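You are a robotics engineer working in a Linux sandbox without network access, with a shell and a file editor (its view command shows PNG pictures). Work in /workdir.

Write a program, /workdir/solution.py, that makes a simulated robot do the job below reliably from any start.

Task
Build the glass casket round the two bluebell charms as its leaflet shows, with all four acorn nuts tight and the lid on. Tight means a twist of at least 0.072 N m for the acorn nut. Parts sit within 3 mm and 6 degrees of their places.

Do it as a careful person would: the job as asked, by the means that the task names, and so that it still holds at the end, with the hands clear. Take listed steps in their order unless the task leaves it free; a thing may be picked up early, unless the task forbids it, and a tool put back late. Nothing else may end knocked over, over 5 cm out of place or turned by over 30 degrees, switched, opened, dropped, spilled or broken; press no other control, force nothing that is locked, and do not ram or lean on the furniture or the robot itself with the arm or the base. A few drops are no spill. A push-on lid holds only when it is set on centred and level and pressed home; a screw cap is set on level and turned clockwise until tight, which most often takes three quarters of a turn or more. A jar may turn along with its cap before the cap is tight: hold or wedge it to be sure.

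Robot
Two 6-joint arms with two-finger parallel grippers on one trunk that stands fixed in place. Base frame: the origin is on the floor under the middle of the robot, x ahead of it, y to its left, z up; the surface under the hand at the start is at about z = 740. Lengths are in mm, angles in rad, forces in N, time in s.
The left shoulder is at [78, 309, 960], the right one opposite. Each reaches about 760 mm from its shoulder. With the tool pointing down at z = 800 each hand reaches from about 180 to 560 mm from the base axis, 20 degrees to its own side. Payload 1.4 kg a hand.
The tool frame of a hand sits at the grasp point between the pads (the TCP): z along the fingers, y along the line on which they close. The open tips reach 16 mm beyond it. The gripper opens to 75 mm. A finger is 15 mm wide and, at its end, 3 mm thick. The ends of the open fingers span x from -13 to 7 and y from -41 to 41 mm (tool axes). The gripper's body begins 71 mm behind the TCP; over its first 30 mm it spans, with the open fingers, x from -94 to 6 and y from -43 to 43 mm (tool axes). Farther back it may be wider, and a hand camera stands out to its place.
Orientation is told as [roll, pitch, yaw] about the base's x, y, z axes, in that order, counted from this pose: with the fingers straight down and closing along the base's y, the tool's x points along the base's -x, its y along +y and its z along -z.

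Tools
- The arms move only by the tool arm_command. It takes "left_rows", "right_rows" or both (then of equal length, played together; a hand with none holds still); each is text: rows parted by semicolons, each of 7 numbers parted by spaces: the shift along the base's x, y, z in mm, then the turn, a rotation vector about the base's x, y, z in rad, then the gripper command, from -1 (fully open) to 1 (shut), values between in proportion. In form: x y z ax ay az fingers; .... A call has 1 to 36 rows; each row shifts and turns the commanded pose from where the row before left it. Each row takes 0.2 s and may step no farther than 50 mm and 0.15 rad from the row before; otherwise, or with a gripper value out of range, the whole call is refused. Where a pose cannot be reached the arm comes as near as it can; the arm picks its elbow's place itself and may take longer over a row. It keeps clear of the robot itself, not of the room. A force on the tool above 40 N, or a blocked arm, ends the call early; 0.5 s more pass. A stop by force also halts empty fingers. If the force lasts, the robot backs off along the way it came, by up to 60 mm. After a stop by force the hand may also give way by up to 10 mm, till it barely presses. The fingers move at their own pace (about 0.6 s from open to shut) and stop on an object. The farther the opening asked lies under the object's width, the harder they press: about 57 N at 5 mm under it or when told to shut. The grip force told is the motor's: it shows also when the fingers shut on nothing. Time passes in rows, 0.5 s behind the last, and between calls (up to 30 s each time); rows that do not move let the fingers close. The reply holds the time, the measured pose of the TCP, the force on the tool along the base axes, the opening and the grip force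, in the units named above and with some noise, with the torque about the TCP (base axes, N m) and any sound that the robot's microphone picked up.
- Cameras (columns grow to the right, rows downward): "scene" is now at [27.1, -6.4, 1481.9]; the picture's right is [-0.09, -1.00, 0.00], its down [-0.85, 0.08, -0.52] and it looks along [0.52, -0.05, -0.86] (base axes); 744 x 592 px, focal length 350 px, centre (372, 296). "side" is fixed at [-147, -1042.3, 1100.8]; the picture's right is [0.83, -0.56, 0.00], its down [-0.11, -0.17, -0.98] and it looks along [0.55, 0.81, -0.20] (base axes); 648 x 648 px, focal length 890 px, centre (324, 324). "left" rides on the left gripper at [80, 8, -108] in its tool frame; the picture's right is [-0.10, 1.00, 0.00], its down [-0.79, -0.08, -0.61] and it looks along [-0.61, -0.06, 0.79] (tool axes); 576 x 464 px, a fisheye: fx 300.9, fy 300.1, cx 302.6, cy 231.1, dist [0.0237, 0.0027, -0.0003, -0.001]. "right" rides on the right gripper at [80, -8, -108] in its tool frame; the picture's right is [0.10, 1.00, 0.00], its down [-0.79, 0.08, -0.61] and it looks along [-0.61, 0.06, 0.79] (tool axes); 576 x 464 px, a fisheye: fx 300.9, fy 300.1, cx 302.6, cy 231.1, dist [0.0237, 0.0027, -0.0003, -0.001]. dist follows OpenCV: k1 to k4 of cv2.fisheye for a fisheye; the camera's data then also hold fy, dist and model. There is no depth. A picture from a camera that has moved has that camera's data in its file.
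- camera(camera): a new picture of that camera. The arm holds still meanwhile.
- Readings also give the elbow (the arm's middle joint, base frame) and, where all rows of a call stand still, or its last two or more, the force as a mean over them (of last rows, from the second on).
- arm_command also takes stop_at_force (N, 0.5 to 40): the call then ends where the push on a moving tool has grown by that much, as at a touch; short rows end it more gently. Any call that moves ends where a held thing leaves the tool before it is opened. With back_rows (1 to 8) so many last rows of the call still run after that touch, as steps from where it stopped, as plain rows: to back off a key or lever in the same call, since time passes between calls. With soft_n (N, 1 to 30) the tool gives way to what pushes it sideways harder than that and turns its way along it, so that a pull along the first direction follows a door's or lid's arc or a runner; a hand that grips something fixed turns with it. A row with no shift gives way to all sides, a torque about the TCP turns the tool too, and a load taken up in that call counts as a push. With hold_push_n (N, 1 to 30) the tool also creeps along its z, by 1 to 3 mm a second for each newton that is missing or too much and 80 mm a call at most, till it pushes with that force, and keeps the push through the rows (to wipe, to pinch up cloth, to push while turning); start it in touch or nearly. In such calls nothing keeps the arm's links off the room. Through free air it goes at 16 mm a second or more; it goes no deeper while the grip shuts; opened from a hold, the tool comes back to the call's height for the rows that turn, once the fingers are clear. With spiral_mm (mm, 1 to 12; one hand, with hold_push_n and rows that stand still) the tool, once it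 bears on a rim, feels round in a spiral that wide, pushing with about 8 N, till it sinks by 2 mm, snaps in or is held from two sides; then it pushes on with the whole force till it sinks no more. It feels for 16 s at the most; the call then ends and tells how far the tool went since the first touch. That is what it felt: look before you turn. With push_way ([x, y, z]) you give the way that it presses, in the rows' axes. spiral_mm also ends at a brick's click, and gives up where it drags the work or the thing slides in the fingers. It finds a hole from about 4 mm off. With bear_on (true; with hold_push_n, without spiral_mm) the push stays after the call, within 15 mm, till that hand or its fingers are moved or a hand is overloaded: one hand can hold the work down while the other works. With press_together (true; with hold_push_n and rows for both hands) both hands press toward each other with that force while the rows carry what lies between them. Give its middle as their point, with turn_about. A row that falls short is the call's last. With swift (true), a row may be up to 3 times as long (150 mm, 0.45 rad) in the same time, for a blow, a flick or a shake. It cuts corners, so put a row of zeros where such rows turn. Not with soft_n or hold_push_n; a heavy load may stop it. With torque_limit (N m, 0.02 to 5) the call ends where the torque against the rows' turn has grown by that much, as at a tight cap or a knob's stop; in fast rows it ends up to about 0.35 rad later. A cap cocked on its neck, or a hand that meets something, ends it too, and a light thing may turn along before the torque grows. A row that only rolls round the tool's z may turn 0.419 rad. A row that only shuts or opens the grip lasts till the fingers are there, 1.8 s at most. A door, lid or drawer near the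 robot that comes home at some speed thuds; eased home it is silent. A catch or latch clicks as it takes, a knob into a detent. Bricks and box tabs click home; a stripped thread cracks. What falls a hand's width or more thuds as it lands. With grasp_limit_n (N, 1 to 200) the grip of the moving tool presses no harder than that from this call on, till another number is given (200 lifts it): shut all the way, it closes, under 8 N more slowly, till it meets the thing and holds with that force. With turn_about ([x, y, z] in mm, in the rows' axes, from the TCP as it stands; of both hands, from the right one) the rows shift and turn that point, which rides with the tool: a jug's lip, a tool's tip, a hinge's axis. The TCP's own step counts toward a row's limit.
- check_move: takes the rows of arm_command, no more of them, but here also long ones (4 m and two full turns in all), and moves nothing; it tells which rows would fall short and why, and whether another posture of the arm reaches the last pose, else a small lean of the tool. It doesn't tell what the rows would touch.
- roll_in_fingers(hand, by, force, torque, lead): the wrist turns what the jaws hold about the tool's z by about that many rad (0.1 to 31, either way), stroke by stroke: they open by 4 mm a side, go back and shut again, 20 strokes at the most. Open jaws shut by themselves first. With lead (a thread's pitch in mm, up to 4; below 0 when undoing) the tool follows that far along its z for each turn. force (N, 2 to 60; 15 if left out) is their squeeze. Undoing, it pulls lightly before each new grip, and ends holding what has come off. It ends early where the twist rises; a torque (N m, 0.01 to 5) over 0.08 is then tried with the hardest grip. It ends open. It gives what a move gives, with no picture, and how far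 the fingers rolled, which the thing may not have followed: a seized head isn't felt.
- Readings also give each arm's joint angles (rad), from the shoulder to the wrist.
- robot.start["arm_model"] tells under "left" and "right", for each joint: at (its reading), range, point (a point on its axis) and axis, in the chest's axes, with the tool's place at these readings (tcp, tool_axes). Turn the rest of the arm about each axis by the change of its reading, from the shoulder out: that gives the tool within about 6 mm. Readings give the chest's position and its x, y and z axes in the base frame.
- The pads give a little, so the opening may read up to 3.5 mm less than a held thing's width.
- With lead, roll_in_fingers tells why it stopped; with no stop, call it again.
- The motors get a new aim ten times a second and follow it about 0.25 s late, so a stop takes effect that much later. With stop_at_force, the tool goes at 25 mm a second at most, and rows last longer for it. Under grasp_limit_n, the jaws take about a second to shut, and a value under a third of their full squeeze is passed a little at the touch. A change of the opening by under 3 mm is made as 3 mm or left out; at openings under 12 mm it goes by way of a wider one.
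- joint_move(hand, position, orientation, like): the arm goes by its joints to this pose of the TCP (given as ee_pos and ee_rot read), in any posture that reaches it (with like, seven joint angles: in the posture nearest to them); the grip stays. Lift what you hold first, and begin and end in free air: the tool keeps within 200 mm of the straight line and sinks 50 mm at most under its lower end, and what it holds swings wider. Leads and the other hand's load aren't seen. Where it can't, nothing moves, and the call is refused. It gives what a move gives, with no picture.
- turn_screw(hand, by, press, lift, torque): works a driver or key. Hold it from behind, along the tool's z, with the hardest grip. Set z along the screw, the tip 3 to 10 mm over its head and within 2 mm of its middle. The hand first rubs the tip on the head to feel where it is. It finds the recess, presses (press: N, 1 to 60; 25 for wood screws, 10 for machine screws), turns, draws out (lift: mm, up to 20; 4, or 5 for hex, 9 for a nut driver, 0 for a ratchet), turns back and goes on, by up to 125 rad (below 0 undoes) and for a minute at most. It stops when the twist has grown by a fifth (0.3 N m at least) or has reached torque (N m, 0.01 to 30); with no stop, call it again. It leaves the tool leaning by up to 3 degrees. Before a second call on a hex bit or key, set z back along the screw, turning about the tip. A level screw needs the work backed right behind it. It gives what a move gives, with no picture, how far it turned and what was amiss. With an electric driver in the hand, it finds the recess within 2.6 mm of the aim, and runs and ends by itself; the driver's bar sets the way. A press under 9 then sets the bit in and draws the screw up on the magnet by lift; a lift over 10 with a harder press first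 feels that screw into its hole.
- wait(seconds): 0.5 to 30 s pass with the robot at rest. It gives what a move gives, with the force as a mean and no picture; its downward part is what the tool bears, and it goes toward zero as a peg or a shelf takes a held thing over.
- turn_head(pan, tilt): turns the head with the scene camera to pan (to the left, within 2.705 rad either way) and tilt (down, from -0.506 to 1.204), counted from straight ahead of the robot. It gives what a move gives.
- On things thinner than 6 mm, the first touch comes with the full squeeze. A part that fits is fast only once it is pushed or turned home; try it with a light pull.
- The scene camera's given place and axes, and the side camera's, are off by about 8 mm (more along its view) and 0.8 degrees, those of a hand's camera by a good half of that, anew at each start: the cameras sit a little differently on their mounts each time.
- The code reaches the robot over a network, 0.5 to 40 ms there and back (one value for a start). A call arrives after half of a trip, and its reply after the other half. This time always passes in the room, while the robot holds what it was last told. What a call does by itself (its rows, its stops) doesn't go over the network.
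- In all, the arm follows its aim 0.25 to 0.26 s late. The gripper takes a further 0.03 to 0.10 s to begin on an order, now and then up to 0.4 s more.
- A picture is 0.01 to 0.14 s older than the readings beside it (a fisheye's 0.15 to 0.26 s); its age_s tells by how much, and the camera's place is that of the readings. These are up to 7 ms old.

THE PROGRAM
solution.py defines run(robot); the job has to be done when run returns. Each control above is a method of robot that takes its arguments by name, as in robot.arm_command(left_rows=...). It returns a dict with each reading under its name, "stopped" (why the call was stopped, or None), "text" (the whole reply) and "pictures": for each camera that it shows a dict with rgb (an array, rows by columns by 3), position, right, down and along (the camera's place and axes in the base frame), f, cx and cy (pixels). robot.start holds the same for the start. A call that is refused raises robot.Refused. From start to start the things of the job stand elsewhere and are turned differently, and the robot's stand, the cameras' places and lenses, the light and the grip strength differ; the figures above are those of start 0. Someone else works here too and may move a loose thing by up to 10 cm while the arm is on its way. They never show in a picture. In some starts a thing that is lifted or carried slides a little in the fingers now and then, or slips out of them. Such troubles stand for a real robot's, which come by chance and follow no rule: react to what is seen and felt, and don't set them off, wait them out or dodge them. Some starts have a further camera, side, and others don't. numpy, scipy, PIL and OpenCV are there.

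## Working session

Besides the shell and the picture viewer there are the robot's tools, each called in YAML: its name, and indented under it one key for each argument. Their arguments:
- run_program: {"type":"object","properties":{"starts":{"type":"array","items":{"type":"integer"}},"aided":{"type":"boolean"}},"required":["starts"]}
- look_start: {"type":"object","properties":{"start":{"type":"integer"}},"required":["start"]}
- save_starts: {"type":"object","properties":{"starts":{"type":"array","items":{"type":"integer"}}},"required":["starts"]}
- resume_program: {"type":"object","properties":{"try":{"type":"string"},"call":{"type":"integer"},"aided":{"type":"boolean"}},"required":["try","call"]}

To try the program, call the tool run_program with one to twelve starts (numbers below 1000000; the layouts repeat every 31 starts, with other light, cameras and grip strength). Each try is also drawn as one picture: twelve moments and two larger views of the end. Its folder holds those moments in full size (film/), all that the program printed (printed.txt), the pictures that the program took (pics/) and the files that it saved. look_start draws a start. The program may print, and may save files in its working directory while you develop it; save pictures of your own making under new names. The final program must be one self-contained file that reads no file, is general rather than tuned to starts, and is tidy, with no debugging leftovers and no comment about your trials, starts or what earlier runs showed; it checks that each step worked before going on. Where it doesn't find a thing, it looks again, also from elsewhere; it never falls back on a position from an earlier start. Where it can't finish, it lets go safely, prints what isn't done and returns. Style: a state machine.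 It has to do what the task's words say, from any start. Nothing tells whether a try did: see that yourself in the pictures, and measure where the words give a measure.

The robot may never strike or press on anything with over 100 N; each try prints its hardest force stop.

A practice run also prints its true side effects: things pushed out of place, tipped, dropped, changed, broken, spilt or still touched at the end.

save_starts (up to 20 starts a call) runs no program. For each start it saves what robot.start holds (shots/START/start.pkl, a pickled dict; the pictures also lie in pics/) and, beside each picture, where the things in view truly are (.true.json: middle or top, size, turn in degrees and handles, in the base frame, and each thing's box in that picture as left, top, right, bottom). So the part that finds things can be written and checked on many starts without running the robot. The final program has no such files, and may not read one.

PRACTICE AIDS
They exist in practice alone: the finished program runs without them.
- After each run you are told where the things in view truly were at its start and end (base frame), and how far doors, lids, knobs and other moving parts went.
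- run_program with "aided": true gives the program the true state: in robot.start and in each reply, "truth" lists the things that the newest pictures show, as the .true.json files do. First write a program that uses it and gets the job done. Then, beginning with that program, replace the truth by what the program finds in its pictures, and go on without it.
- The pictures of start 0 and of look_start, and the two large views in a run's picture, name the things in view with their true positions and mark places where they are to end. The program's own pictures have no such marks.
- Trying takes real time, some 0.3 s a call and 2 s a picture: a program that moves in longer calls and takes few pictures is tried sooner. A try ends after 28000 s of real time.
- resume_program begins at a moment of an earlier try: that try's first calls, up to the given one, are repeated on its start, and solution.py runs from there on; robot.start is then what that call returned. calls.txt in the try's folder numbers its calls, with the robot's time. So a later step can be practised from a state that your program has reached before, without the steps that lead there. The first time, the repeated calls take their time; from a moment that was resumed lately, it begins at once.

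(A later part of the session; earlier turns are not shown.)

```bash
cd /workdir && cat src/k_builder.py
```

```text
# ---------------------------------------------------------------- the job

CUSHION_SEATS = [flat(0, 0, FLOOR, turn) for turn in HALVES]
SLOTS = {"long pane": [flat(0, y, FLOOR, 0) for y in (37, -37)], "short pane": [flat(x, 0, FLOOR, np.pi / 2) for x in (57, -57)]}
RIM_SEATS = [flat(0, 0, POST_TOP, turn) for turn in HALVES]
LID_SEATS = [flat(0, 0, POST_TOP - 2, turn) for turn in HALVES]
BAIL_TIP, PANE_FACE = 35.2, 35.5
FOOTPRINT = np.array(patch(65, 45, 4, 16))
SITE_MARKS = np.c_[np.vstack([STUDS, (0, 37), (0, -37), (57, 0), (-57, 0)]), np.zeros(8)]
# How far from its seat a part may be seen: mm across, mm up, degrees of tilt and of turn. A pane's seat is felt rather than seen.
BOUNDS = {"cushion": (1.8, 1.5, 2, 2.5), "charm": (2, 1.6, 3.5, 4), "long pane": (4, 8, 6, 6), "short pane": (4, 8, 6, 6),
          "rim": (6, 3, 2.5, 5), "lid": (2, 1.8, 2, 2.5)}
SETBACKS_IN_A_ROW, SETBACKS_IN_ALL, IDLE_STEPS = 10, 45, 130


class Builder(Fastener):
    """The states. Each does one piece of the job, checks it, and names the state that follows."""

    def __init__(self, robot):
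        super().__init__(robot)
        self.nuts, self.tight = {}, set()
        self.lost, self.interrupted = [], None
        self.usual_cost, self.bad_sites = np.inf, []
        self.progress = self.setbacks = self.recent_setbacks = self.idle_steps = self.comebacks = 0

    def step(self, state):
        self.attempt = None
        try:
            following = getattr(self, state)()
        except Exception as trouble:
            print("%s: %s" % (state, trouble))
            say(*[] if isinstance(trouble, Trouble) else [print(traceback.format_exc()[-900:])])
            self.note_setback(state, trouble)
            following = "recover"
        self.idle_steps += 1
        progress = sum(thing.seated for thing in self.scene.things) + len(self.tight)
        if progress > self.progress:
            self.progress, self.recent_setbacks, self.idle_steps = progress, 0, 0
        if following is None or state == "give_up":
            return None
        if self.recent_setbacks > SETBACKS_IN_A_ROW or self.setbacks > SETBACKS_IN_ALL or self.idle_steps > IDLE_STEPS:
            return "give_up"
        return "bring_back" if following in ("fit_charms", "fit_panes", "fit_nuts", "tighten_nuts") and self.astray() else following

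    def note_setback(self, state, trouble):
        self.setbacks, self.recent_setbacks = self.setbacks + 1, self.recent_setbacks + 1
        if isinstance(trouble, Lost) and trouble.thing not in self.lost:
            self.lost.append(trouble.thing)
        if isinstance(trouble, Astray):
            self.bad_sites.append(self.base.pose)
        if self.attempt is not None:
            thing, chosen = self.attempt
            thing.failures.append((chosen.arm, chosen.grip))
        if state != "recover":
            self.interrupted = state

    def unseated(self, *kinds):
        return [thing for thing in self.scene.all(*kinds) if not thing.seated]

    def survey(self):
        self.take_stock()
        self.calibrate_arms()
        return "find_parts"

    def find_parts(self):
        if self.missing():
            self.search_table((self.scene.all("nut board") + [self.base])[0].place)
        return "place_base"

    def site_cost(self, T):
        """What speaks against a pose of the casket: each stud needs an upright hand, and both arms must get at it."""
        points = apply(T, SITE_MARKS)[:, :2]
        studs = np.min([norm(points[:4] - shoulder(side)[:2], axis=1) for side in (1, -1)], axis=0)
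        if studs.max() > 490:
            return np.inf
        pane_arm, rim_arm = (self.nearest_arm(self.scene.one(kind).place) for kind in ("rack", "rim"))
        slots = norm(points[4:] - shoulder(pane_arm.side)[:2], axis=1)
        over = np.r_[studs - 415, (studs - 460) * 3, (slots - 450) * 0.6, (rim_arm.distance(T[:3, 3]) - 470) * 0.6, (290 - points[:4, 0]) * 1.5]
        edge = self.scene.inside(apply(T, np.c_[CORNERS * (65, 45), np.zeros(4)])).min()
        # The arms get in each other's way unless the casket stands across the robot's midline.
        ahead, aside, askew = T[0, 3], abs(T[1, 3]), wrap(heading(T) - np.pi / 2, np.pi) / DEG
        crossing = (aside / 25) ** 2 + (askew / 12) ** 2 + max(aside + 1.1 * (ahead - 370) - 100, 0) ** 2 / 10
        tried = sum(norm((T - bad)[:2, 3]) < 25 and abs(wrap(heading(T) - heading(bad), np.pi)) < 0.2 for bad in self.bad_sites)
        return (np.maximum(over, 0) ** 2).sum() / 150 + crossing + max(20 - edge, 0) / 2 + max(6 - edge, 0) ** 2 + 30 * tried

    def sites(self):
        """Poses for the casket with their costs, the best first. None is turned from its present pose by over a quarter."""
        now = heading(self.base.pose)
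        poses = [flat(x, y, TABLE, now + wrap(yaw - now, np.pi))
                 for x, y, yaw in itertools.product(range(280, 471, 10), range(-160, 161, 10), np.arange(12) * np.pi / 12)]
        return sorted(((T, self.site_cost(T)) for T in poses), key=lambda site: site[1])

    def choose_site(self):
        loose, rack = self.unseated("cushion", "lid", *SMALL), self.scene.one("rack")
        chosen, least = None, np.inf
        for T, cost in self.sites():
            if cost >= least:
                break
            points = apply(T, FOOTPRINT)
            room = self.scene.clearance(points, [self.base, *self.base.parts, *loose], table=False)
            if room > 4:
                cost += max(25 - room, 0) / 3 + max(60 - rack.distance(points).min(), 0) / 6
                cost += sum(4 for thing in loose if thing.distance(points).min() < 20)
                chosen, least = (T, cost) if cost < least else (chosen, least)
        if chosen is None:
            raise Trouble("no room to build the casket")
        say('site', show(chosen), least)
        return Thing("base", chosen)

    def place_base(self):
        self.site = self.site or self.choose_site()
        miss = between(self.base.pose, self.site.pose)
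        if norm(miss[:2]) < 10 and abs(wrap(miss[5], np.pi)) < 0.12:
            self.site, self.usual_cost = None, self.site_cost(self.base.pose)
            return "fit_cushion"
        points = apply(self.site.pose, FOOTPRINT)
        in_the_way = [thing for thing in self.unseated("cushion", "lid", *SMALL) if self.carrier(thing) is None and thing.distance(points).min() < 20]
        if in_the_way:
            self.put_aside(in_the_way[0])
            return "place_base"
        chosen = plan(self, self.base, [(self.site.pose @ pose(rz(turn)), 0) for turn in HALVES])
        if chosen is None:
            self.free(self.base)
            return "place_base"
        self.shift_to(self.base, chosen)
        self.look_again(chosen.arm, self.base)
        return "place_base"

    def astray(self):
        """Whether the casket has been moved to a much worse place, and is in a state to be carried or slid."""
        movable = not self.unseated("rim") or not any(part.kind in PANES for part in self.base.parts)
        return movable and self.comebacks < 4 and len(self.tight) < 4 and self.site_cost(self.base.pose) > self.usual_cost + 8

    def bring_back(self):
        self.comebacks += 1
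        if self.unseated("rim"):
            return "place_base"
        loose, now = self.unseated("lid", "nut"), self.site_cost(self.base.pose)
        sites = [(T, cost + min(self.slide_cost(self.base, T), self.slide_cost(self.base, T, loose) + 6))
                 for T, cost in self.sites()[:250] if cost < now - 3]
        chosen = plan(self, self.base, sites, casket_grips())
        if chosen is None:
            self.usual_cost = now
            return "fit_nuts"
        self.site = Thing("base", chosen.target)
        for thing in loose:
            if self.slide_cost(self.base, chosen.target, set(self.scene.things) - {thing}) == np.inf:
                self.put_aside(thing)
        self.site = None
        self.drag(self.base, chosen)
        self.usual_cost = max(self.usual_cost, self.site_cost(chosen.target))
        return "fit_nuts"

    def seat_of(self, chosen):
        return inv(self.base.pose) @ chosen.target

    def leave(self, arm, seat, opening):
        """Lets go of a part in the casket, and looks at it."""
        thing = arm.held
        self.base.parts[thing] = thing.seat = seat
        thing.doubtful = True
        release(arm, opening, 50)
        self.base.put(self.base.pose)
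        self.judge(arm, thing)

    def judge(self, arm, thing):
        """A part counts as seated if it is seen within its bounds, which widen a little with each miss."""
        thing.seated = False
        found = self.inspect(arm, thing)
        thing.doubtful = False
        miss, misses = between(thing.seat, found), min(thing.misses, 2)
        offsets = np.array([norm(miss[:2]), miss[2], norm(miss[3:5]) / DEG, abs(miss[5]) / DEG])
        thing.seated = (offsets < np.array(BOUNDS[thing.kind]) * (1 + 0.2 * misses)).all()
        if thing.kind == "charm":
            thing.seated &= abs(apply(found, (BAIL_TIP, 0, 0))[1]) < PANE_FACE + 0.5 + 0.3 * misses
        if not thing.seated or thing.kind in ("cushion", "charm"):
            self.base.parts[thing] = found
            self.base.put(self.base.pose)
        if not thing.seated:
            thing.misses += 1
            raise Trouble("the %s is not in its place" % thing.kind)

    def check_parts(self):
        """After a setback, looks at the parts in the casket that have not been seen to sit well since."""
        for thing in [part for part in self.base.parts if part.doubtful]:
            arm = self.nearest_arm(thing.place)
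            arm.grip = -1.0
            arm.travel(arm.viewpoint(thing.middle, 0.65, distance=70))
            self.judge(arm, thing)
        return "fit_cushion"

    def fit_cushion(self):
        for cushion in self.unseated("cushion"):
            chosen = self.plan_for(cushion, CUSHION_SEATS)
            seat, arm = self.seat_of(chosen), self.fetch(cushion, chosen)
            self.line_up(arm, seat, 3.5, 0.6)
            self.leave(arm, seat, 66)
        return "fit_charms"

    def charm_seats(self):
        """The free recesses. Both bails point the same way across the casket, and keep clear of the panes."""
        cushion, seats = self.base.parts[self.scene.one("cushion")], []
        for x, y, _ in apply(cushion, [(RECESS, 0, 0), (-RECESS, 0, 0)]):
            seats += [flat(x, np.clip(-0.7 * way, y - 0.45, y + 0.45), FLOOR + RECESS_FLOOR, way * np.pi / 2)
                      for way in (1, -1) if way * cushion[1, 3] < 0.6]
        for taken in (self.base.parts[charm] for charm in self.scene.all("charm") if charm.seated):
            seats = [seat for seat in seats if seat[0, 3] * taken[0, 3] < 0 < seat[1, 0] * taken[1, 0]]
        return seats

    def fit_charms(self):
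        charms = self.unseated("charm")
        if not charms:
            return "fit_panes"
        charm = min(charms, key=lambda charm: (norm((charm.place - self.base.place)[:2]) > 60, pick_cost(self, charm)))
        chosen = self.plan_for(charm, self.charm_seats())
        seat, arm = self.seat_of(chosen), self.fetch(charm, chosen)
        self.line_up(arm, seat, 3.8, 0.6)
        self.leave(arm, seat, 40)
        return "fit_charms"

    def free_slots(self, kind):
        taken = [self.base.parts[pane][:3, 3] for pane in self.scene.all(kind) if pane.seated]
        return [slot for slot in SLOTS[kind] if all(norm(slot[:3, 3] - place) > 5 for place in taken)]

    def faces_bails(self, slot):
        return any(slot[1, 3] * seat[1, 0] > 30 for part, seat in self.base.parts.items() if part.kind == "charm")

    def fit_panes(self):
        """The pane next to the bails goes in first, before anything can jolt a charm into its way."""
        rack, panes = self.scene.one("rack"), self.unseated(*SLOTS)
        if not panes:
            return "return_rack"
        plans = [(plan(self, pane, [(self.base.pose @ slot @ pose(rz(turn)), 0) for turn in HALVES], end_cost=seating_cost), pane, slot)
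                 for pane in [pane for pane in panes if pane in self.base.parts] or panes for slot in self.free_slots(pane.kind)]
        chosen, pane, _ = min(plans, key=lambda entry: np.inf if entry[0] is None else entry[0].cost - 15 * self.faces_bails(entry[2]))
        if chosen is None or chosen.cost > 30 and pane in rack.parts:
            sliding = self.plan_rack() if pane in rack.parts else None
            if sliding is not None or chosen is None:
                self.drag(rack, sliding)
                return "fit_panes"
        seat, arm = self.seat_of(chosen), self.fetch(pane, chosen)
        self.insert(arm, seat, POST_TOP - FLOOR, 0.5)
        self.leave(arm, seat, 12)
        return "fit_panes"

    def return_rack(self):
        if self.rack_home is None:
            return "gather_nuts"
        away = between(self.rack_home, self.scene.one("rack").pose)
        chosen = self.plan_rack_home() if norm(away[:2]) > 38 or abs(away[5]) > 22 * DEG else None
        if chosen is None:
            return "gather_nuts"
        self.drag(self.scene.one("rack"), chosen)
        return "return_rack"

    def gather_nuts(self):
        """Brings far nuts near while the rim is still there to rake with."""
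        for nut in self.unseated("nut") if self.unseated("rim") else ():
            if pick_cost(self, nut) > 12:
                if not nut.studied:
                    self.study(nut)
                chosen = self.uprighting(nut, self.arms) or plan(self, nut, self.resting_poses(nut))
                if chosen is None or chosen.cost > 40 + 30 * self.recent_setbacks:
                    self.free(nut)
                else:
                    self.shift_to(nut, chosen)
                    self.study(nut)
                return "gather_nuts"
        return "fit_rim"

    def fit_rim(self):
        for rim in self.unseated("rim"):
            chosen = self.plan_for(rim, RIM_SEATS)
            seat, arm = self.seat_of(chosen), self.fetch(rim, chosen)
            self.insert(arm, seat, STUD_TOP - POST_TOP, 0.6)
            self.leave(arm, seat, 24)
        return "fit_nuts"

    def fit_nuts(self):
        for k, nut in self.nuts.items():
            if nut not in self.tight:
                self.run_down(nut, STUDS[k])
        free = [k for k in range(4) if k not in self.nuts]
        if not free:
            return "tighten_nuts"
        k, nut = min(itertools.product(free, self.unseated("nut")),
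                     key=lambda pair: self.stud_arm(STUDS[pair[0]]).distance(pair[1].middle))
        self.start_nut(self.fetch(nut, self.plan_nut(nut, STUDS[k])), STUDS[k])
        self.nuts[k], nut.seated = nut, True
        return "fit_nuts"

    def tighten_nuts(self):
        for k in (0, 2, 1, 3):
            if self.nuts[k] not in self.tight:
                self.tighten(self.nuts[k], STUDS[k])
                self.tight.add(self.nuts[k])
        return "fit_lid"

    def fit_lid(self):
        for lid in self.unseated("lid"):
            chosen = self.plan_for(lid, LID_SEATS)
            seat, arm = self.seat_of(chosen), self.fetch(lid, chosen)
            self.insert(arm, seat, 6, 0.6, 22)
            self.leave(arm, seat, 34)
        return "finish"

    def finish(self):
        for arm in self.arms:
            arm.grip = -1.0
            arm.park()
        return None

    def clear_hands(self):
        for arm in self.arms:
            if arm.busy or arm.room(arm.pose) < 10:
                if arm.held is None and arm.gap > 3:
                    arm.open_to(max(arm.gap, 26))
                arm.rise(40)
            arm.busy = False
        for arm in self.arms:
            if arm.held is not None:
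                arm.returns += 1
                if arm.returns < 3:
                    self.put_back(arm)
                else:
                    self.lost.append(arm.held)
                    self.let_go(arm)

    def forget(self, thing):
        """Takes a charm or nut out of the scene, to be sought anew."""
        self.scene.things.remove(thing)
        self.forgotten.append(thing)
        self.base.parts.pop(thing, None)
        self.nuts = {k: nut for k, nut in self.nuts.items() if nut is not thing}

    def find_pane(self, pane):
        """Looks whether a pane has dropped into one of the casket's slots or back into its groove."""
        rack = self.scene.one("rack")
        for holder, seats in ((self.base, SLOTS[pane.kind]), (rack, [rack.parts.get(pane, pane.groove)])):
            holder.parts.pop(pane, None)
            for seat in seats:
                if all(norm((seat - other)[:3, 3]) > 5 for other in holder.parts.values()):
                    T = holder.pose @ seat
                    view = self.look_at(T[:3, 3] + 25 * UP, wrap(heading(T) + np.pi / 2 - self.nearest_arm(T[:3, 3]).azimuth(T[:3, 3]), np.pi), 70)
                    sight(self, view, holder)
                    fit = best(refine([view], pane.shape, holder.pose @ seat @ shift(x), (6, 0.5, 0.5, 0.05, 0.005, 0.005), axes=T[:3, :3])
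                               for x in (range(-18, 19, 6) if holder is rack else [0]))
                    say('   pane', holder.kind, fit.score, dif(T, fit.pose))
                    if fit.score > 0.4:
                        holder.parts[pane] = inv(holder.pose) @ fit.pose
                        return holder.put(holder.pose)
        raise Lost(pane, "is not found")

    def recover(self):
        """Gets the hands free and clear, and finds again what was lost."""
        self.clear_hands()
        near = self.base.place
        while self.lost:
            thing = self.lost[-1]
            if thing.kind in SMALL and thing in self.scene.things:
                self.forget(thing)
                near = thing.middle
            elif thing.kind in PANES:
                self.find_pane(thing)
            elif thing.kind in LARGE:
                self.base.parts.pop(thing, None)
                self.find_again(thing)
            self.lost.pop()
        if self.interrupted != "survey" and self.missing():
            self.search_table(near, self.interrupted != "find_parts")
        if self.interrupted == "fit_panes" and any(map(self.faces_bails, self.free_slots("long pane"))):
            for charm in self.scene.all("charm"):
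                charm.doubtful, charm.misses = charm.seated or charm.doubtful, 2
        return self.interrupted if self.interrupted in ("survey", "find_parts", "place_base", "finish") else "check_parts"

    def give_up(self):
        lacking = [thing.kind for thing in self.unseated("cushion", "charm", *SLOTS, "rim", "nut", "lid")] + self.missing()
        print("Not done. Not in place: %s. Nuts tight: %d of 4." % (", ".join(lacking) or "nothing", len(self.tight)))
        for _ in range(4):
            with contextlib.suppress(Trouble):
                self.clear_hands()
                return self.finish()


def run(robot):
    builder, state = Builder(robot), "survey"
    while state is not None:
        state = builder.step(state)
```

```bash
cd /workdir && cat src/j_nuts.py
```

```text
# ---------------------------------------------------------------- the acorn nuts

NUT_SEAT, THREAD, LEAD = POST_TOP + RIM_THICK, 4.4, 0.7
NUT_GRIPS = upright_nut_grips([0])
RIM_BARS = [(x, y) for x in (-25, 0, 25) for y in (-37.5, 37.5)] + [(x, y) for x in (-57.5, 57.5) for y in (-8, 8)]
SPINNING_GRIP, TIGHTENING_GRIP, TIGHT = 11, 40, 0.105
FREE_TURNS = 5.7


def stood_up(grip, spots):
    """Poses in which a lying nut, held with this grip, can be let go to stand: upright, or so nearly that it rights itself."""
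    for lean in np.arange(0, 21, 5) * DEG:
        T = pose(ry(lean * np.sign(grip.pose[0, 2])), (0, 0, 6.2 * np.sin(lean)))
        if apply(T @ grip.pose, BULK_POINTS)[:, 2].min() > 9:
            for (spot, cost), yaw in itertools.product(spots, np.arange(18) * np.pi / 9):
                yield flat(*spot, TABLE, yaw) @ T, cost + 20 * lean


class Fastener(Gatherer):
    """Stands the nuts up, starts them on their studs, runs them down and tightens them."""

    def stud_place(self, stud):
        return apply(self.base.pose, (*stud, NUT_SEAT))

    def stud_arm(self, stud):
        arm = self.nearest_arm(self.stud_place(stud))
        if not self.stroke_range(arm, stud):
            raise Astray("a stud is out of reach")
        return arm

    def on_stud(self, stud, yaw, height=0.0):
        """Pose of a hand that holds a nut that high over the rim."""
        return flat(*self.stud_place(stud) + height * UP, yaw) @ NUT_GRIPS[0].pose

    def stroke_range(self, arm, stud):
        """The hand's yaws, in clockwise order, through the longest stroke that it can make round a stud."""
        yaws = arm.azimuth(self.stud_place(stud)) + np.arange(120, -121, -7.5) * DEG
        fine = [min(arm.spare(self.on_stud(stud, yaw, z)) for z in (-5, 27)) > 10
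                and self.scene.clearance(placed(arm.side, self.on_stud(stud, yaw), BULK_POINTS), [arm.held]) > 1 for yaw in yaws]
        runs = [[yaw for yaw, _ in run] for good, run in itertools.groupby(zip(yaws, fine), lambda entry: entry[1]) if good]
        return max((run for run in runs if len(run) > 5), key=len, default=[])

    def uprighting(self, nut, arms):
        """A plan that stands a lying nut where one of the arms can take it from straight above."""
        ways = [(0, arm, grip) for arm in arms for grip in NUT_GRIPS[::2]]
        spots = [(T[:2, 3], cost + onward_cost(ways, T)) for T, cost in self.spots(nut, 12, arms)]
        return plan(self, nut, lambda grip: stood_up(grip, spots), UPRIGHTING_GRIPS)

    def laying_ready(self, nut):
        """A plan that lays a lying nut down so that it can be stood up next."""
        choices = [grip for grip in UPRIGHTING_GRIPS if -0.55 < grip.tilt < 0 or grip.tilt > 0.75]
        poses = self.resting_poses(nut, [(0, arm, grip) for arm in self.arms for grip in choices])[:120]
        return plan(self, nut, [(T, cost + pick_cost(self, Thing("nut", T), [nut], choices)) for T, cost in poses])

    def plan_staging(self, nut, arm, haste):
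        """A plan that brings a nut a step nearer to standing ready for an arm. Roundabout ones count against it by `haste`."""
        planners = [lambda: self.uprighting(nut, [arm]), lambda: self.uprighting(nut, self.arms), lambda: self.laying_ready(nut),
                    lambda: plan(self, nut, self.resting_poses(nut, arms=[arm])), lambda: plan(self, nut, self.resting_poses(nut))]
        chosen, least = None, np.inf
        for rank, planner in enumerate(planners[3 * stands(nut):]):
            option = planner() if least > 18 + haste * rank else None
            if option is not None and option.cost + haste * rank < least:
                chosen, least = option, option.cost + haste * rank
        return chosen

    def plan_nut(self, nut, stud):
        """A plan that takes a nut upright to a stud, after standing it up and bringing it near as needed."""
        arm = self.stud_arm(stud)
        start = self.on_stud(stud, self.stroke_range(arm, stud)[1])
        for k in range(7):
            if not nut.studied:
                self.study(nut)
            if stands(nut):
                chosen = plan(self, nut, lambda grip: [(start @ inv(grip.pose), 0)], NUT_GRIPS, [arm])
                if chosen is not None and chosen.cost < 25 + 5 * k:
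                    return chosen
            staging = self.plan_staging(nut, arm, 10 + 8 * k)
            if staging is None:
                self.free(nut)
            else:
                self.shift_to(nut, staging)
        raise Trouble("a nut does not come to stand within reach")

    def turn(self, arm, stud, yaws, height, **options):
        return arm.send([forward(arm.side, arm.motors(self.on_stud(stud, yaw, height))) for yaw in yaws], **options)

    def twist_felt(self, arm):
        return self.reply[arm.name + "_wrist_torque"][2]

    def held_over(self, arm, stud):
        """Looks where the held nut is, counted from its seat on a stud."""
        arm.send([], hold=1)
        view = arm.look()
        register(view, self.base, lifted=True)
        return (view.pose @ inv(arm.mount) @ arm.hold)[:3, 3] - self.stud_place(stud)

    def ease_on(self, arm, goal):
        """Lowers the held nut onto its stud. Off the middle, it would jerk the casket and turn the charms in their recesses.

        The joints' friction sets a descending hand aside, so the descent is tried in the air until it ends over the stud.
        """
        for attempt in range(6):
            arm.nudge((0, 0, goal[2, 3] + THREAD + 1.5 - arm.pose[2, 3] + arm.push), pace=6, hold=1)
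            miss = (goal - arm.pose)[:2, 3]
            say('   ease', dif(goal, arm.pose))
            if norm(miss) < 0.55 + 0.1 * attempt or attempt == 5:
                break
            arm.nudge((*0.8 * miss, 14), hold=0)
        arm.nudge((*0.4 * miss, -5.5), hold=1)
        say('   eased', dif(goal, arm.pose))
        return THREAD + press_down(arm, shift(z=THREAD) @ goal, 0, beyond=3, follow=False)

    def start_nut(self, arm, stud):
        """Sets the held nut on its stud and gives it the first stroke. Lets go only where it is seen to be on the stud."""
        nut, yaws = arm.held, self.stroke_range(arm, stud)[1:]
        for attempt in range(3):
            seat = inv(self.base.pose) @ self.on_stud(stud, yaws[0]) @ arm.hold
            seat[:3, 3] = (*stud, NUT_SEAT)
            goal = self.line_up(arm, seat, THREAD + 12, 0.8)
            height = self.ease_on(arm, goal)
            say('   on stud', height, dif(goal, arm.pose))
            axis = shift(*self.stud_place(stud))
            stroke = [axis @ flat(0, 0, height - 7, yaw - yaws[0]) @ inv(axis) @ goal for yaw in yaws]
            arm.send([forward(arm.side, arm.motors(T)) for T in stroke])
            miss, low = self.held_over(arm, stud), arm.pose
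            caught = norm(miss[:2]) < 2.4 and miss[2] < THREAD + 0.25 and height > THREAD - 2.5
            say('   started', miss, caught)
            if not caught:
                arm.rise(8, 4)
                caught = self.held_over(arm, stud)[2] - miss[2] < 3
                say('   pulled', caught, dif(low, arm.pose), arm.push)
                if caught:
                    press_down(arm, low, 0, beyond=1)
            if caught:
                nut.turned, nut.tried, arm.held = yaws[0] - yaws[-1], [], None
                self.base.parts[nut] = flat(*stud, NUT_SEAT, 0)
                self.base.put(self.base.pose)
                self.lift_off(arm, stud, yaws[-1])
                return
            arm.rise(20, 6)
        raise Trouble("a nut does not go on its stud")

    def lift_off(self, arm, stud, yaw):
        arm.grip = 1 - NUT_GRIPS[0].opening / 37.5
        self.turn(arm, stud, [yaw], 1, hold=3)
        self.turn(arm, stud, [yaw], 27, hold=0)

    def hover(self, arm, stud, yaw):
        """Brings the open hand just above a stud and looks. Tells how far the casket has been shifted and turned."""
        arm.grip = 1 - NUT_GRIPS[0].opening / 37.5
        arm.travel(self.on_stud(stud, yaw, 27))
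        arm.regain_aim()
        return self.find_casket(arm)

    def find_casket(self, arm):
        before, view, self.base.anchor = self.base.pose, arm.look(), None
        if not sight(self, view, self.base, 12, 0.25) and not sight(self, view, self.base, within=110, turn=0.8):
            raise Lost(self.base)
        step = between(before, self.base.pose)
        return norm(step[:2]), abs(step[5])

    def regrip(self, arm, nut, stud, yaw, force):
        """From just above a nut on its stud, comes down and shuts the hand on it. Gives the hand's height."""
        height = max(THREAD - LEAD * nut.turned / (2 * np.pi), 0) * 0.5 + 2.8
        arm.glide(self.on_stud(stud, yaw, height + 2), hold=1)
        arm.settle(self.on_stud(stud, yaw, height), (1.5, 1.5, 1.2), 1.0 * DEG, 3)
        arm.relax()
        if not 9 < arm.shut(force) < 16:
            self.lift_off(arm, stud, yaw)
            raise Lost(nut, "is not on its stud")
        return height

    def run_down(self, nut, stud):
        """Spins a started nut most of the way down with a light grip, unless the casket begins to turn along."""
        arm = self.stud_arm(stud)
        yaws = self.stroke_range(arm, stud)
        while nut.drags < 2 and nut.turned + yaws[0] - yaws[-1] < 2 * np.pi * FREE_TURNS:
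            shifted, turned = self.hover(arm, stud, yaws[0])
            if shifted > 12:
                raise Trouble("the casket has been moved")
            if turned > 3 * DEG:
                nut.drags += 1
            else:
                self.turn(arm, stud, yaws, self.regrip(arm, nut, stud, yaws[0], SPINNING_GRIP) - 7)
                say('   stroke', self.twist_felt(arm), arm.gap, arm.force)
                nut.turned += yaws[0] - yaws[-1]
                self.lift_off(arm, stud, yaws[-1])
            yaws = self.stroke_range(arm, stud) or yaws

    def plan_steadying(self, arm, stud, shunned):
        """A short stroke, and a pose in which the other hand's shut fingers bear on the rim well away from it. With their cost."""
        helper, yaws, poses = self.other(arm), self.stroke_range(arm, stud), []
        strokes = [yaws[i:i + 9] for i in range(0, max(len(yaws) - 8, 1), 2)] if yaws else []
        swept = [cKDTree(np.vstack([limb(arm.side, self.on_stud(stud, yaw, z)) for yaw in stroke[::4] for z in (2, 27)]))
                 for stroke in strokes]
        for (x, y), yaw, lean in itertools.product(RIM_BARS * bool(yaws), np.arange(24) * np.pi / 12, np.arange(-50, 51, 10) * DEG):
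            T = hand_pose((0, 0, 0), heading(self.base.pose) + yaw, 0, lean)
            tips = apply(T, [(1, side, 16.5) for side in (-2.5, 2.5)])
            T[:3, 3] = self.stud_place((x, y)) - tips[tips[:, 2].argmin()]
            if norm(stud - (x, y)) > 90 and T[:2, 2] @ unit((self.stud_place(stud) - T[:3, 3])[:2]) > 0.3:
                askew = abs(np.cos(yaw) if abs(y) > 30 else np.sin(yaw))
                cost = reach_cost(helper, T) + 5 * askew + max(120 - norm(stud - (x, y)), 0) / 4
                poses.append((cost + 15 * shunned.count((arm, (x, y))), (x, y), T))
        chosen = (np.inf, None, None, None)
        for cost, bar, T in sorted(poses, key=lambda entry: entry[0]):
            if cost >= chosen[0]:
                break
            points = np.vstack([limb(helper.side, shift(z=z) @ T) for z in (0, 40)])
            apart = [tree.query(points)[0].min() for tree in swept]
            cost += max(110 - max(apart), 0) / 3 + room_cost(helper, T, 0, self.scene.one("rim"))
            if max(apart) > 33 and cost < chosen[0]:
                chosen = (cost, strokes[np.argmax(apart)], bar, inv(self.base.pose) @ T)
        return chosen

    def plan_tightening(self, nut, stud):
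        """Which arm turns, through which yaws, and where the other one bears on the casket. What failed before is shunned."""
        cost, yaws, bar, bearing, arm = min(((*self.plan_steadying(arm, stud, nut.tried), arm) for arm in self.arms), key=lambda way: way[0])
        if cost == np.inf:
            raise Astray("no way to steady the casket")
        say('   steady', arm.name[0], stud, bar, round(cost))
        return arm, yaws, bar, bearing

    def steady(self, helper, bearing):
        """Sets the shut fingers on the rim and bears down."""
        helper.grip = 1.0
        helper.travel(above(helper, self.base.pose @ bearing, 40))
        sight(self, helper.look(), self.base, 12, 0.25)
        helper.settle(shift(z=10) @ self.base.pose @ bearing, (1.5, 1.5, 3), 1.5 * DEG, 4)
        self.base.anchor = None
        miss = press_down(helper, self.base.pose @ bearing, 3, beyond=4)
        say('   helper', miss, dif(self.base.pose @ bearing, helper.pose), helper.force)
        if abs(miss) > 3.5:
            raise Trouble("the %s hand misses the rim" % helper.name)

    def tighten(self, nut, stud):
        """Turns a nut in small steps until it is felt to be tight, while the other hand holds the casket down."""
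        arm, yaws, bar, bearing = self.plan_tightening(nut, stud)
        helper, (shifted, turned) = self.other(arm), self.hover(arm, stud, yaws[0])
        if shifted > 12 or turned > 6 * DEG:
            raise Trouble("the casket has been moved")
        nut.tried.append((arm, bar))
        arm.busy = helper.busy = True
        self.steady(helper, bearing)
        drag, start = [], self.base.pose
        for yaw in yaws:
            self.turn(arm, stud, [yaw], 27)
            drag.append(self.twist_felt(arm))
        say('   drag', np.round(drag, 3))
        tight = TIGHT + max(np.median(drag[1:]), 0.025)
        for _ in range(50):
            self.turn(arm, stud, yaws[::-1], 27)
            self.find_casket(arm)
            slip = between(start, self.base.pose)
            if norm(slip[:2]) > 12 or abs(slip[5]) > 8 * DEG:
                raise Trouble("the casket slips from under the %s hand" % helper.name)
            height, felt = self.regrip(arm, nut, stud, yaws[0], TIGHTENING_GRIP), []
            for yaw in yaws:
                self.turn(arm, stud, [yaw], height - 5)
                felt.append(self.twist_felt(arm))
                if len(felt) > 2 and min(felt[-2:]) > tight:
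                    break
            say('   felt', felt, arm.gap)
            self.lift_off(arm, stud, yaw)
            if min(felt[-2:]) > tight:
                helper.rise(40)
                arm.busy = helper.busy = False
                return
        raise Trouble("a nut does not get tight")
```

```bash
cd /workdir && cat src/g_survey.py
```

```text
# ---------------------------------------------------------------- knowing where everything is

LARGE = ("base", "cushion", "rack", "rim", "lid")
PANES = ("long pane", "short pane")
SMALL = {"charm": 2, "nut": 4}
HEAD_VIEWS = ((0, 0.95), (-0.4, 1.05), (0.4, 1.05), (0, 0.7))
LEAST_SCORE = {"charm": 0.27, "nut": 0.66}


class Surveyor(Rig):
    """Finds the large things with the head's camera, and the small ones with those of the hands."""

    def __init__(self, robot):
        super().__init__(robot)
        self.head_error, self.forgotten, self.vain_searches = np.eye(4), [], 0

    @property
    def base(self):
        return self.scene.one("base")

    def carrier(self, thing):
        return next((other for other in self.scene.things if thing in other.parts), None)

    def nearest_arm(self, place):
        return min(self.arms, key=lambda arm: arm.distance(place))

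    def head_view(self, pan, tilt):
        for arm in self.arms:
            if not arm.parked:
                arm.park()
        self.call("turn_head", pan=pan, tilt=tilt)
        view = View(self.robot.camera(camera="scene")["pictures"]["scene"])
        view.pose = self.head_error @ view.pose
        return view

    def take_stock(self):
        for angles in HEAD_VIEWS:
            found = lay_out(self.head_view(*angles))
            missing = [kind for kind in LARGE if not found.all(kind)]
            if not missing:
                self.scene.things, self.scene.outline = found.things, found.outline
                return
        raise Trouble("not found: " + ", ".join(missing))

    def calibrate_arms(self):
        """Calibrates both arms, and brings what only the head has seen into line with what they saw."""
        large = self.scene.all(*LARGE)
        surveyed = {thing: thing.pose for thing in self.scene.things}
        outline = np.c_[self.scene.outline, np.zeros(len(self.scene.outline))]
        for arm in self.arms:
            calibrate(self, arm, [self.base] + sorted(set(large) - {self.base}, key=lambda thing: arm.distance(thing.place))[:2])
            seen = [thing for thing in large if thing.anchor is not None]
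            if len(seen) < 2:
                raise Trouble("the %s hand's camera does not find the parts" % arm.name)
            change = rigid_match(np.array([surveyed[thing][:3, 3] for thing in seen]), np.array([thing.place for thing in seen]))
            for thing in self.scene.things:
                if thing.anchor is None and thing.kind not in ("slab", "guard") and self.carrier(thing) is None:
                    thing.put(change @ surveyed[thing])
            self.scene.outline = apply(change, outline)[:, :2].astype(np.float32)
        self.head_error, self.calibrated = change @ self.head_error, True
        self.scene.one("rim board").put(shift(z=TABLE - self.scene.one("rim").place[2]) @ self.scene.one("rim").pose)

    def review(self, angles=HEAD_VIEWS[0], radius=150):
        """Finds anew, with the head's camera, the large things that have been moved. Gives the rest of the picture."""
        view, held, shown = self.head_view(*angles), [arm.held for arm in self.arms], []
        for thing in self.scene.all(*LARGE):
            if thing in held or self.carrier(thing) is not None:
                continue
            others = [other for other in self.scene.things if other not in (thing, *thing.parts)
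                      and other.kind not in SMALL and (other.kind, thing.kind) != ("rim board", "rim")]
            chart, paint = chart_of(self.scene, view, others, 0), paint_of(thing)
            here, fit = chart.locate(paint, thing.pose, 12, 0.08), chart.locate(paint, thing.pose, radius, np.pi / 2)
            say('   review', thing.kind, here.score, fit.score, dif(thing.pose, fit.pose))
            if here.score < 0.5 and fit.score > max(here.score + 0.12, 0.4):
                thing.put(fit.pose)
                thing.anchor = None
                if thing.kind == "rim" and norm((thing.place - self.scene.one("rim board").place)[:2]) > 40:
                    thing.put(chart.locate(paint, shift(z=TABLE - thing.place[2]) @ thing.pose, 20, 0.1).pose)
            elif here.score > 0.4:
                shown += [apply(here.pose @ inv(thing.pose), body) for body in thing.bodies()]
        return view.without(*shown, margin=1)

    def overviews(self, arm):
        """Poses from which a hand's camera looks down on the table."""
        poses = [hand_pose(shoulder(arm.side) + rz(azimuth) @ (r, 0, z), azimuth + turn, tilt)
                 for azimuth in np.arange(-40, 81, 15) * DEG * -arm.side for r in (240, 330, 420, 510) for z in (-40, 60)
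                 for turn in (0, 1.3, -1.3) for tilt in (0, 0.3)]
        return [T for T in poses if arm.spare(T) > SPARE and T[0, 3] > 200 and arm.room(T) > 30]

    def is_new(self, kind, place, but=None, share=1.0):
        return all(norm((thing.middle - place)[:2]) > share * (14, 26, 30)[(thing.kind, kind).count("charm")]
                   for thing in self.scene.all(*SMALL) if thing is not but)

    def is_frame(self, place):
        """Whether brass that is seen at a place belongs to the lid, the rim or a pane."""
        return any(thing.distance(place[None])[0] < 1.5 for thing in self.scene.all("lid", "rim", *PANES))

    def strangers(self, view, but=None, close=True, everywhere=False):
        """Nuts and charms in a picture that are not known yet, as (kind, place); and the view that was searched."""
        low = self.scene.all(*SMALL, "nut board")
        chart = chart_of(self.scene, view, [thing for thing in self.scene.things if thing not in low], 3 if close else 1, everywhere)
        for board in self.scene.all("nut board") if close else ():
            fit = refine([chart.view.showing(40 * chart.tints["table"])], board.shape, board.pose, (3, 3, 0.01, 1e-4, 1e-4, 0.01), 4)
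            board.pose = fit.pose if fit.score > 0.3 else board.pose
        found = []
        for _, kind, place in chart.small_things(close):
            if everywhere:
                for _ in range(2):
                    place = view.on_level(view.pixel(place), levels_at(self.scene, place, 0)[-1] + 9)
            room = self.scene.free_around(place[None], low + self.scene.all(*PLATES, *PANES) * everywhere)[0]
            if abs(place[1]) < 560 and room > 1 and self.is_new(kind, place, but):
                found.append((kind, place))
        return found, chart.view

    def missing(self):
        return [kind for kind, count in SMALL.items() for _ in range(count - len(self.scene.all(kind)))]

    def search_table(self, centre, dropped=False):
        """Looks over the table, first near that place, until all charms and nuts are known."""
        found, blanks = self.strangers(self.review(), close=False)[0], []
        spots = GRID[self.scene.free_around(GRID, self.scene.all(*SMALL, *PLATES, *PANES)) > 4]
        weight = 1 / (1 + (norm(spots - centre[:2], axis=1) / 150) ** 2)
        poses = [(arm, T) for arm in self.arms if arm.held is None for T in self.overviews(arm)]

        def overlooked(view, margin):
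            return np.all([overlooks(view, spots + margin * corner) for corner in CORNERS], axis=0)

        def gain(arm, T):
            arm.open_view.pose = T @ arm.mount
            return weight[overlooked(arm.open_view, 8)].sum() * (0.6 if arm.parked else 1)

        for k in range(16):
            say('overview', k, [(k, p[:2].round()) for k, p in found])
            for kind, place in found:
                fresh = self.is_new(kind, place) and sum(norm(place - blank) < 20 for blank in blanks) < 2
                if self.missing() and fresh and not self.take_in(kind, place):
                    blanks.append(place)
            if not self.missing():
                return
            if k == 6:
                found = self.strangers(self.review(HEAD_VIEWS[1]), close=False)[0]
                continue
            arm, T = poses.pop(np.argmax([gain(*entry) for entry in poses]))
            arm.grip = -1.0
            arm.travel(T)
            found, view = self.strangers(arm.look(), everywhere=dropped or k > 3)
            weight[overlooked(arm.open_view, 8)] *= 0.3
            weight[overlooked(view, 14)] *= 0.1
        self.vain_searches += 1
        raise Trouble("not found: a " + " and a ".join(self.missing()))

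    def take_in(self, kind, place):
        """Studies what may be a charm or nut, and keeps it if it is one."""
        thing = self.scene.add(kind, flat(*place[:2], levels_at(self.scene, place, 0.1)[-1], 0))
        try:
            self.study(thing, SMALL)
        except Lost:
            self.scene.things.remove(thing)
            return False
        for other in self.forgotten:
            if other.kind == thing.kind and norm(other.middle - thing.middle) < 15:
                thing.failures = other.failures
        kin = [other for other in self.scene.all(thing.kind) if other is not thing]
        if len(kin) == SMALL[thing.kind]:
            # One too many: one of the others has been moved since it was seen.
            loose = [other for other in kin if self.carrier(other) is None]
            self.scene.things.remove(min(loose or [thing], key=lambda other: norm(other.place - thing.place)))
        return True

    def study(self, thing, kinds=()):
        """Looks at a charm or nut from two sides, to tell how it lies and which of the kinds it is."""
        views, free, upright = [], [arm for arm in self.arms if arm.held is None], stands(thing) and not kinds
        for turn in (0.7, -0.9):
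            _, T, arm = min(((*arm.overlook(thing.middle, turn), arm) for arm in free),
                            key=lambda way: way[0] + 0.1 * way[2].distance(thing.middle) + 1000 * bool(views and way[2] is not views[0].arm))
            if T is None:
                raise Lost(thing, "cannot be looked at")
            arm.grip = -1.0
            arm.travel(T)
            views.append(arm.look())
            place, spread = thing.middle, 8
            if len(views) == 1 or not thing.studied:
                near = [other for _, other in self.strangers(views[-1], thing)[0] if norm(other - place) < 45]
                place, spread = min(near, key=lambda other: norm(other - thing.middle), default=place), 18
            thing.studied, hope = False, 0
            for kind in kinds or [thing.kind]:
                fit = fit_nut(self.scene, views, place, spread, upright) if kind == "nut" else fit_charm(self.scene, views, place, spread)
                say('   study', arm.name[0], kind, fit.score, fit.pose is not None and show(fit.pose), place[:2].round())
                merit = fit.score / LEAST_SCORE[kind] * (1 + 0.15 * min(self.vain_searches + (not kinds), 2))
                hope = max(hope, merit)
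                if merit > 1 and self.is_new(kind, fit.pose[:3, 3], thing, 0.6) and not self.is_frame(Thing(kind, fit.pose).middle):
                    thing.become(kind, fit.pose)
                    thing.studied, thing.views = True, views
                    break
            if hope < 0.5:
                break
        if not thing.studied:
            raise Lost(thing)

    def look_at(self, place, turn, distance=110):
        """A picture of a place by the nearer of the free hands."""
        arm = min(self.arms, key=lambda arm: (arm.held is not None, arm.distance(place)))
        arm.grip = -1.0
        arm.travel(arm.viewpoint(place, turn, distance=distance))
        return arm.look()

    def find_again(self, thing):
        """Seeks a large part that has been moved or has fallen."""
        fits = []
        for angles, turn in zip(HEAD_VIEWS, (0.3, -0.9, 1.0)):
            self.review(angles, 250)
            view = self.look_at(thing.place + 15 * UP, turn, 130)
            apart = view if thing is self.base else view.without(*self.base.bodies())
            if thing.kind in ("base", "rack") and (sight(self, apart, thing, 25) or sight(self, apart, thing, within=110, turn=np.pi / 2)):
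                return
            fits.append(fit_anyhow(self.scene, view, thing, thing.place))
            say('   anyhow', thing.kind, fits[-1].score, fits[-1].pose is not None and show(fits[-1].pose))
            if best(fits).score > 0.5 - 0.08 * len(fits):
                thing.put(best(fits).pose)
                thing.anchor = None
                if rests(thing.kind, thing.pose):
                    thing.put(flat(*thing.place[:2], rest_level(thing.pose), heading(thing.pose)))
                    sight(self, apart, thing)
                return
        raise Lost(thing, "is not found")
```

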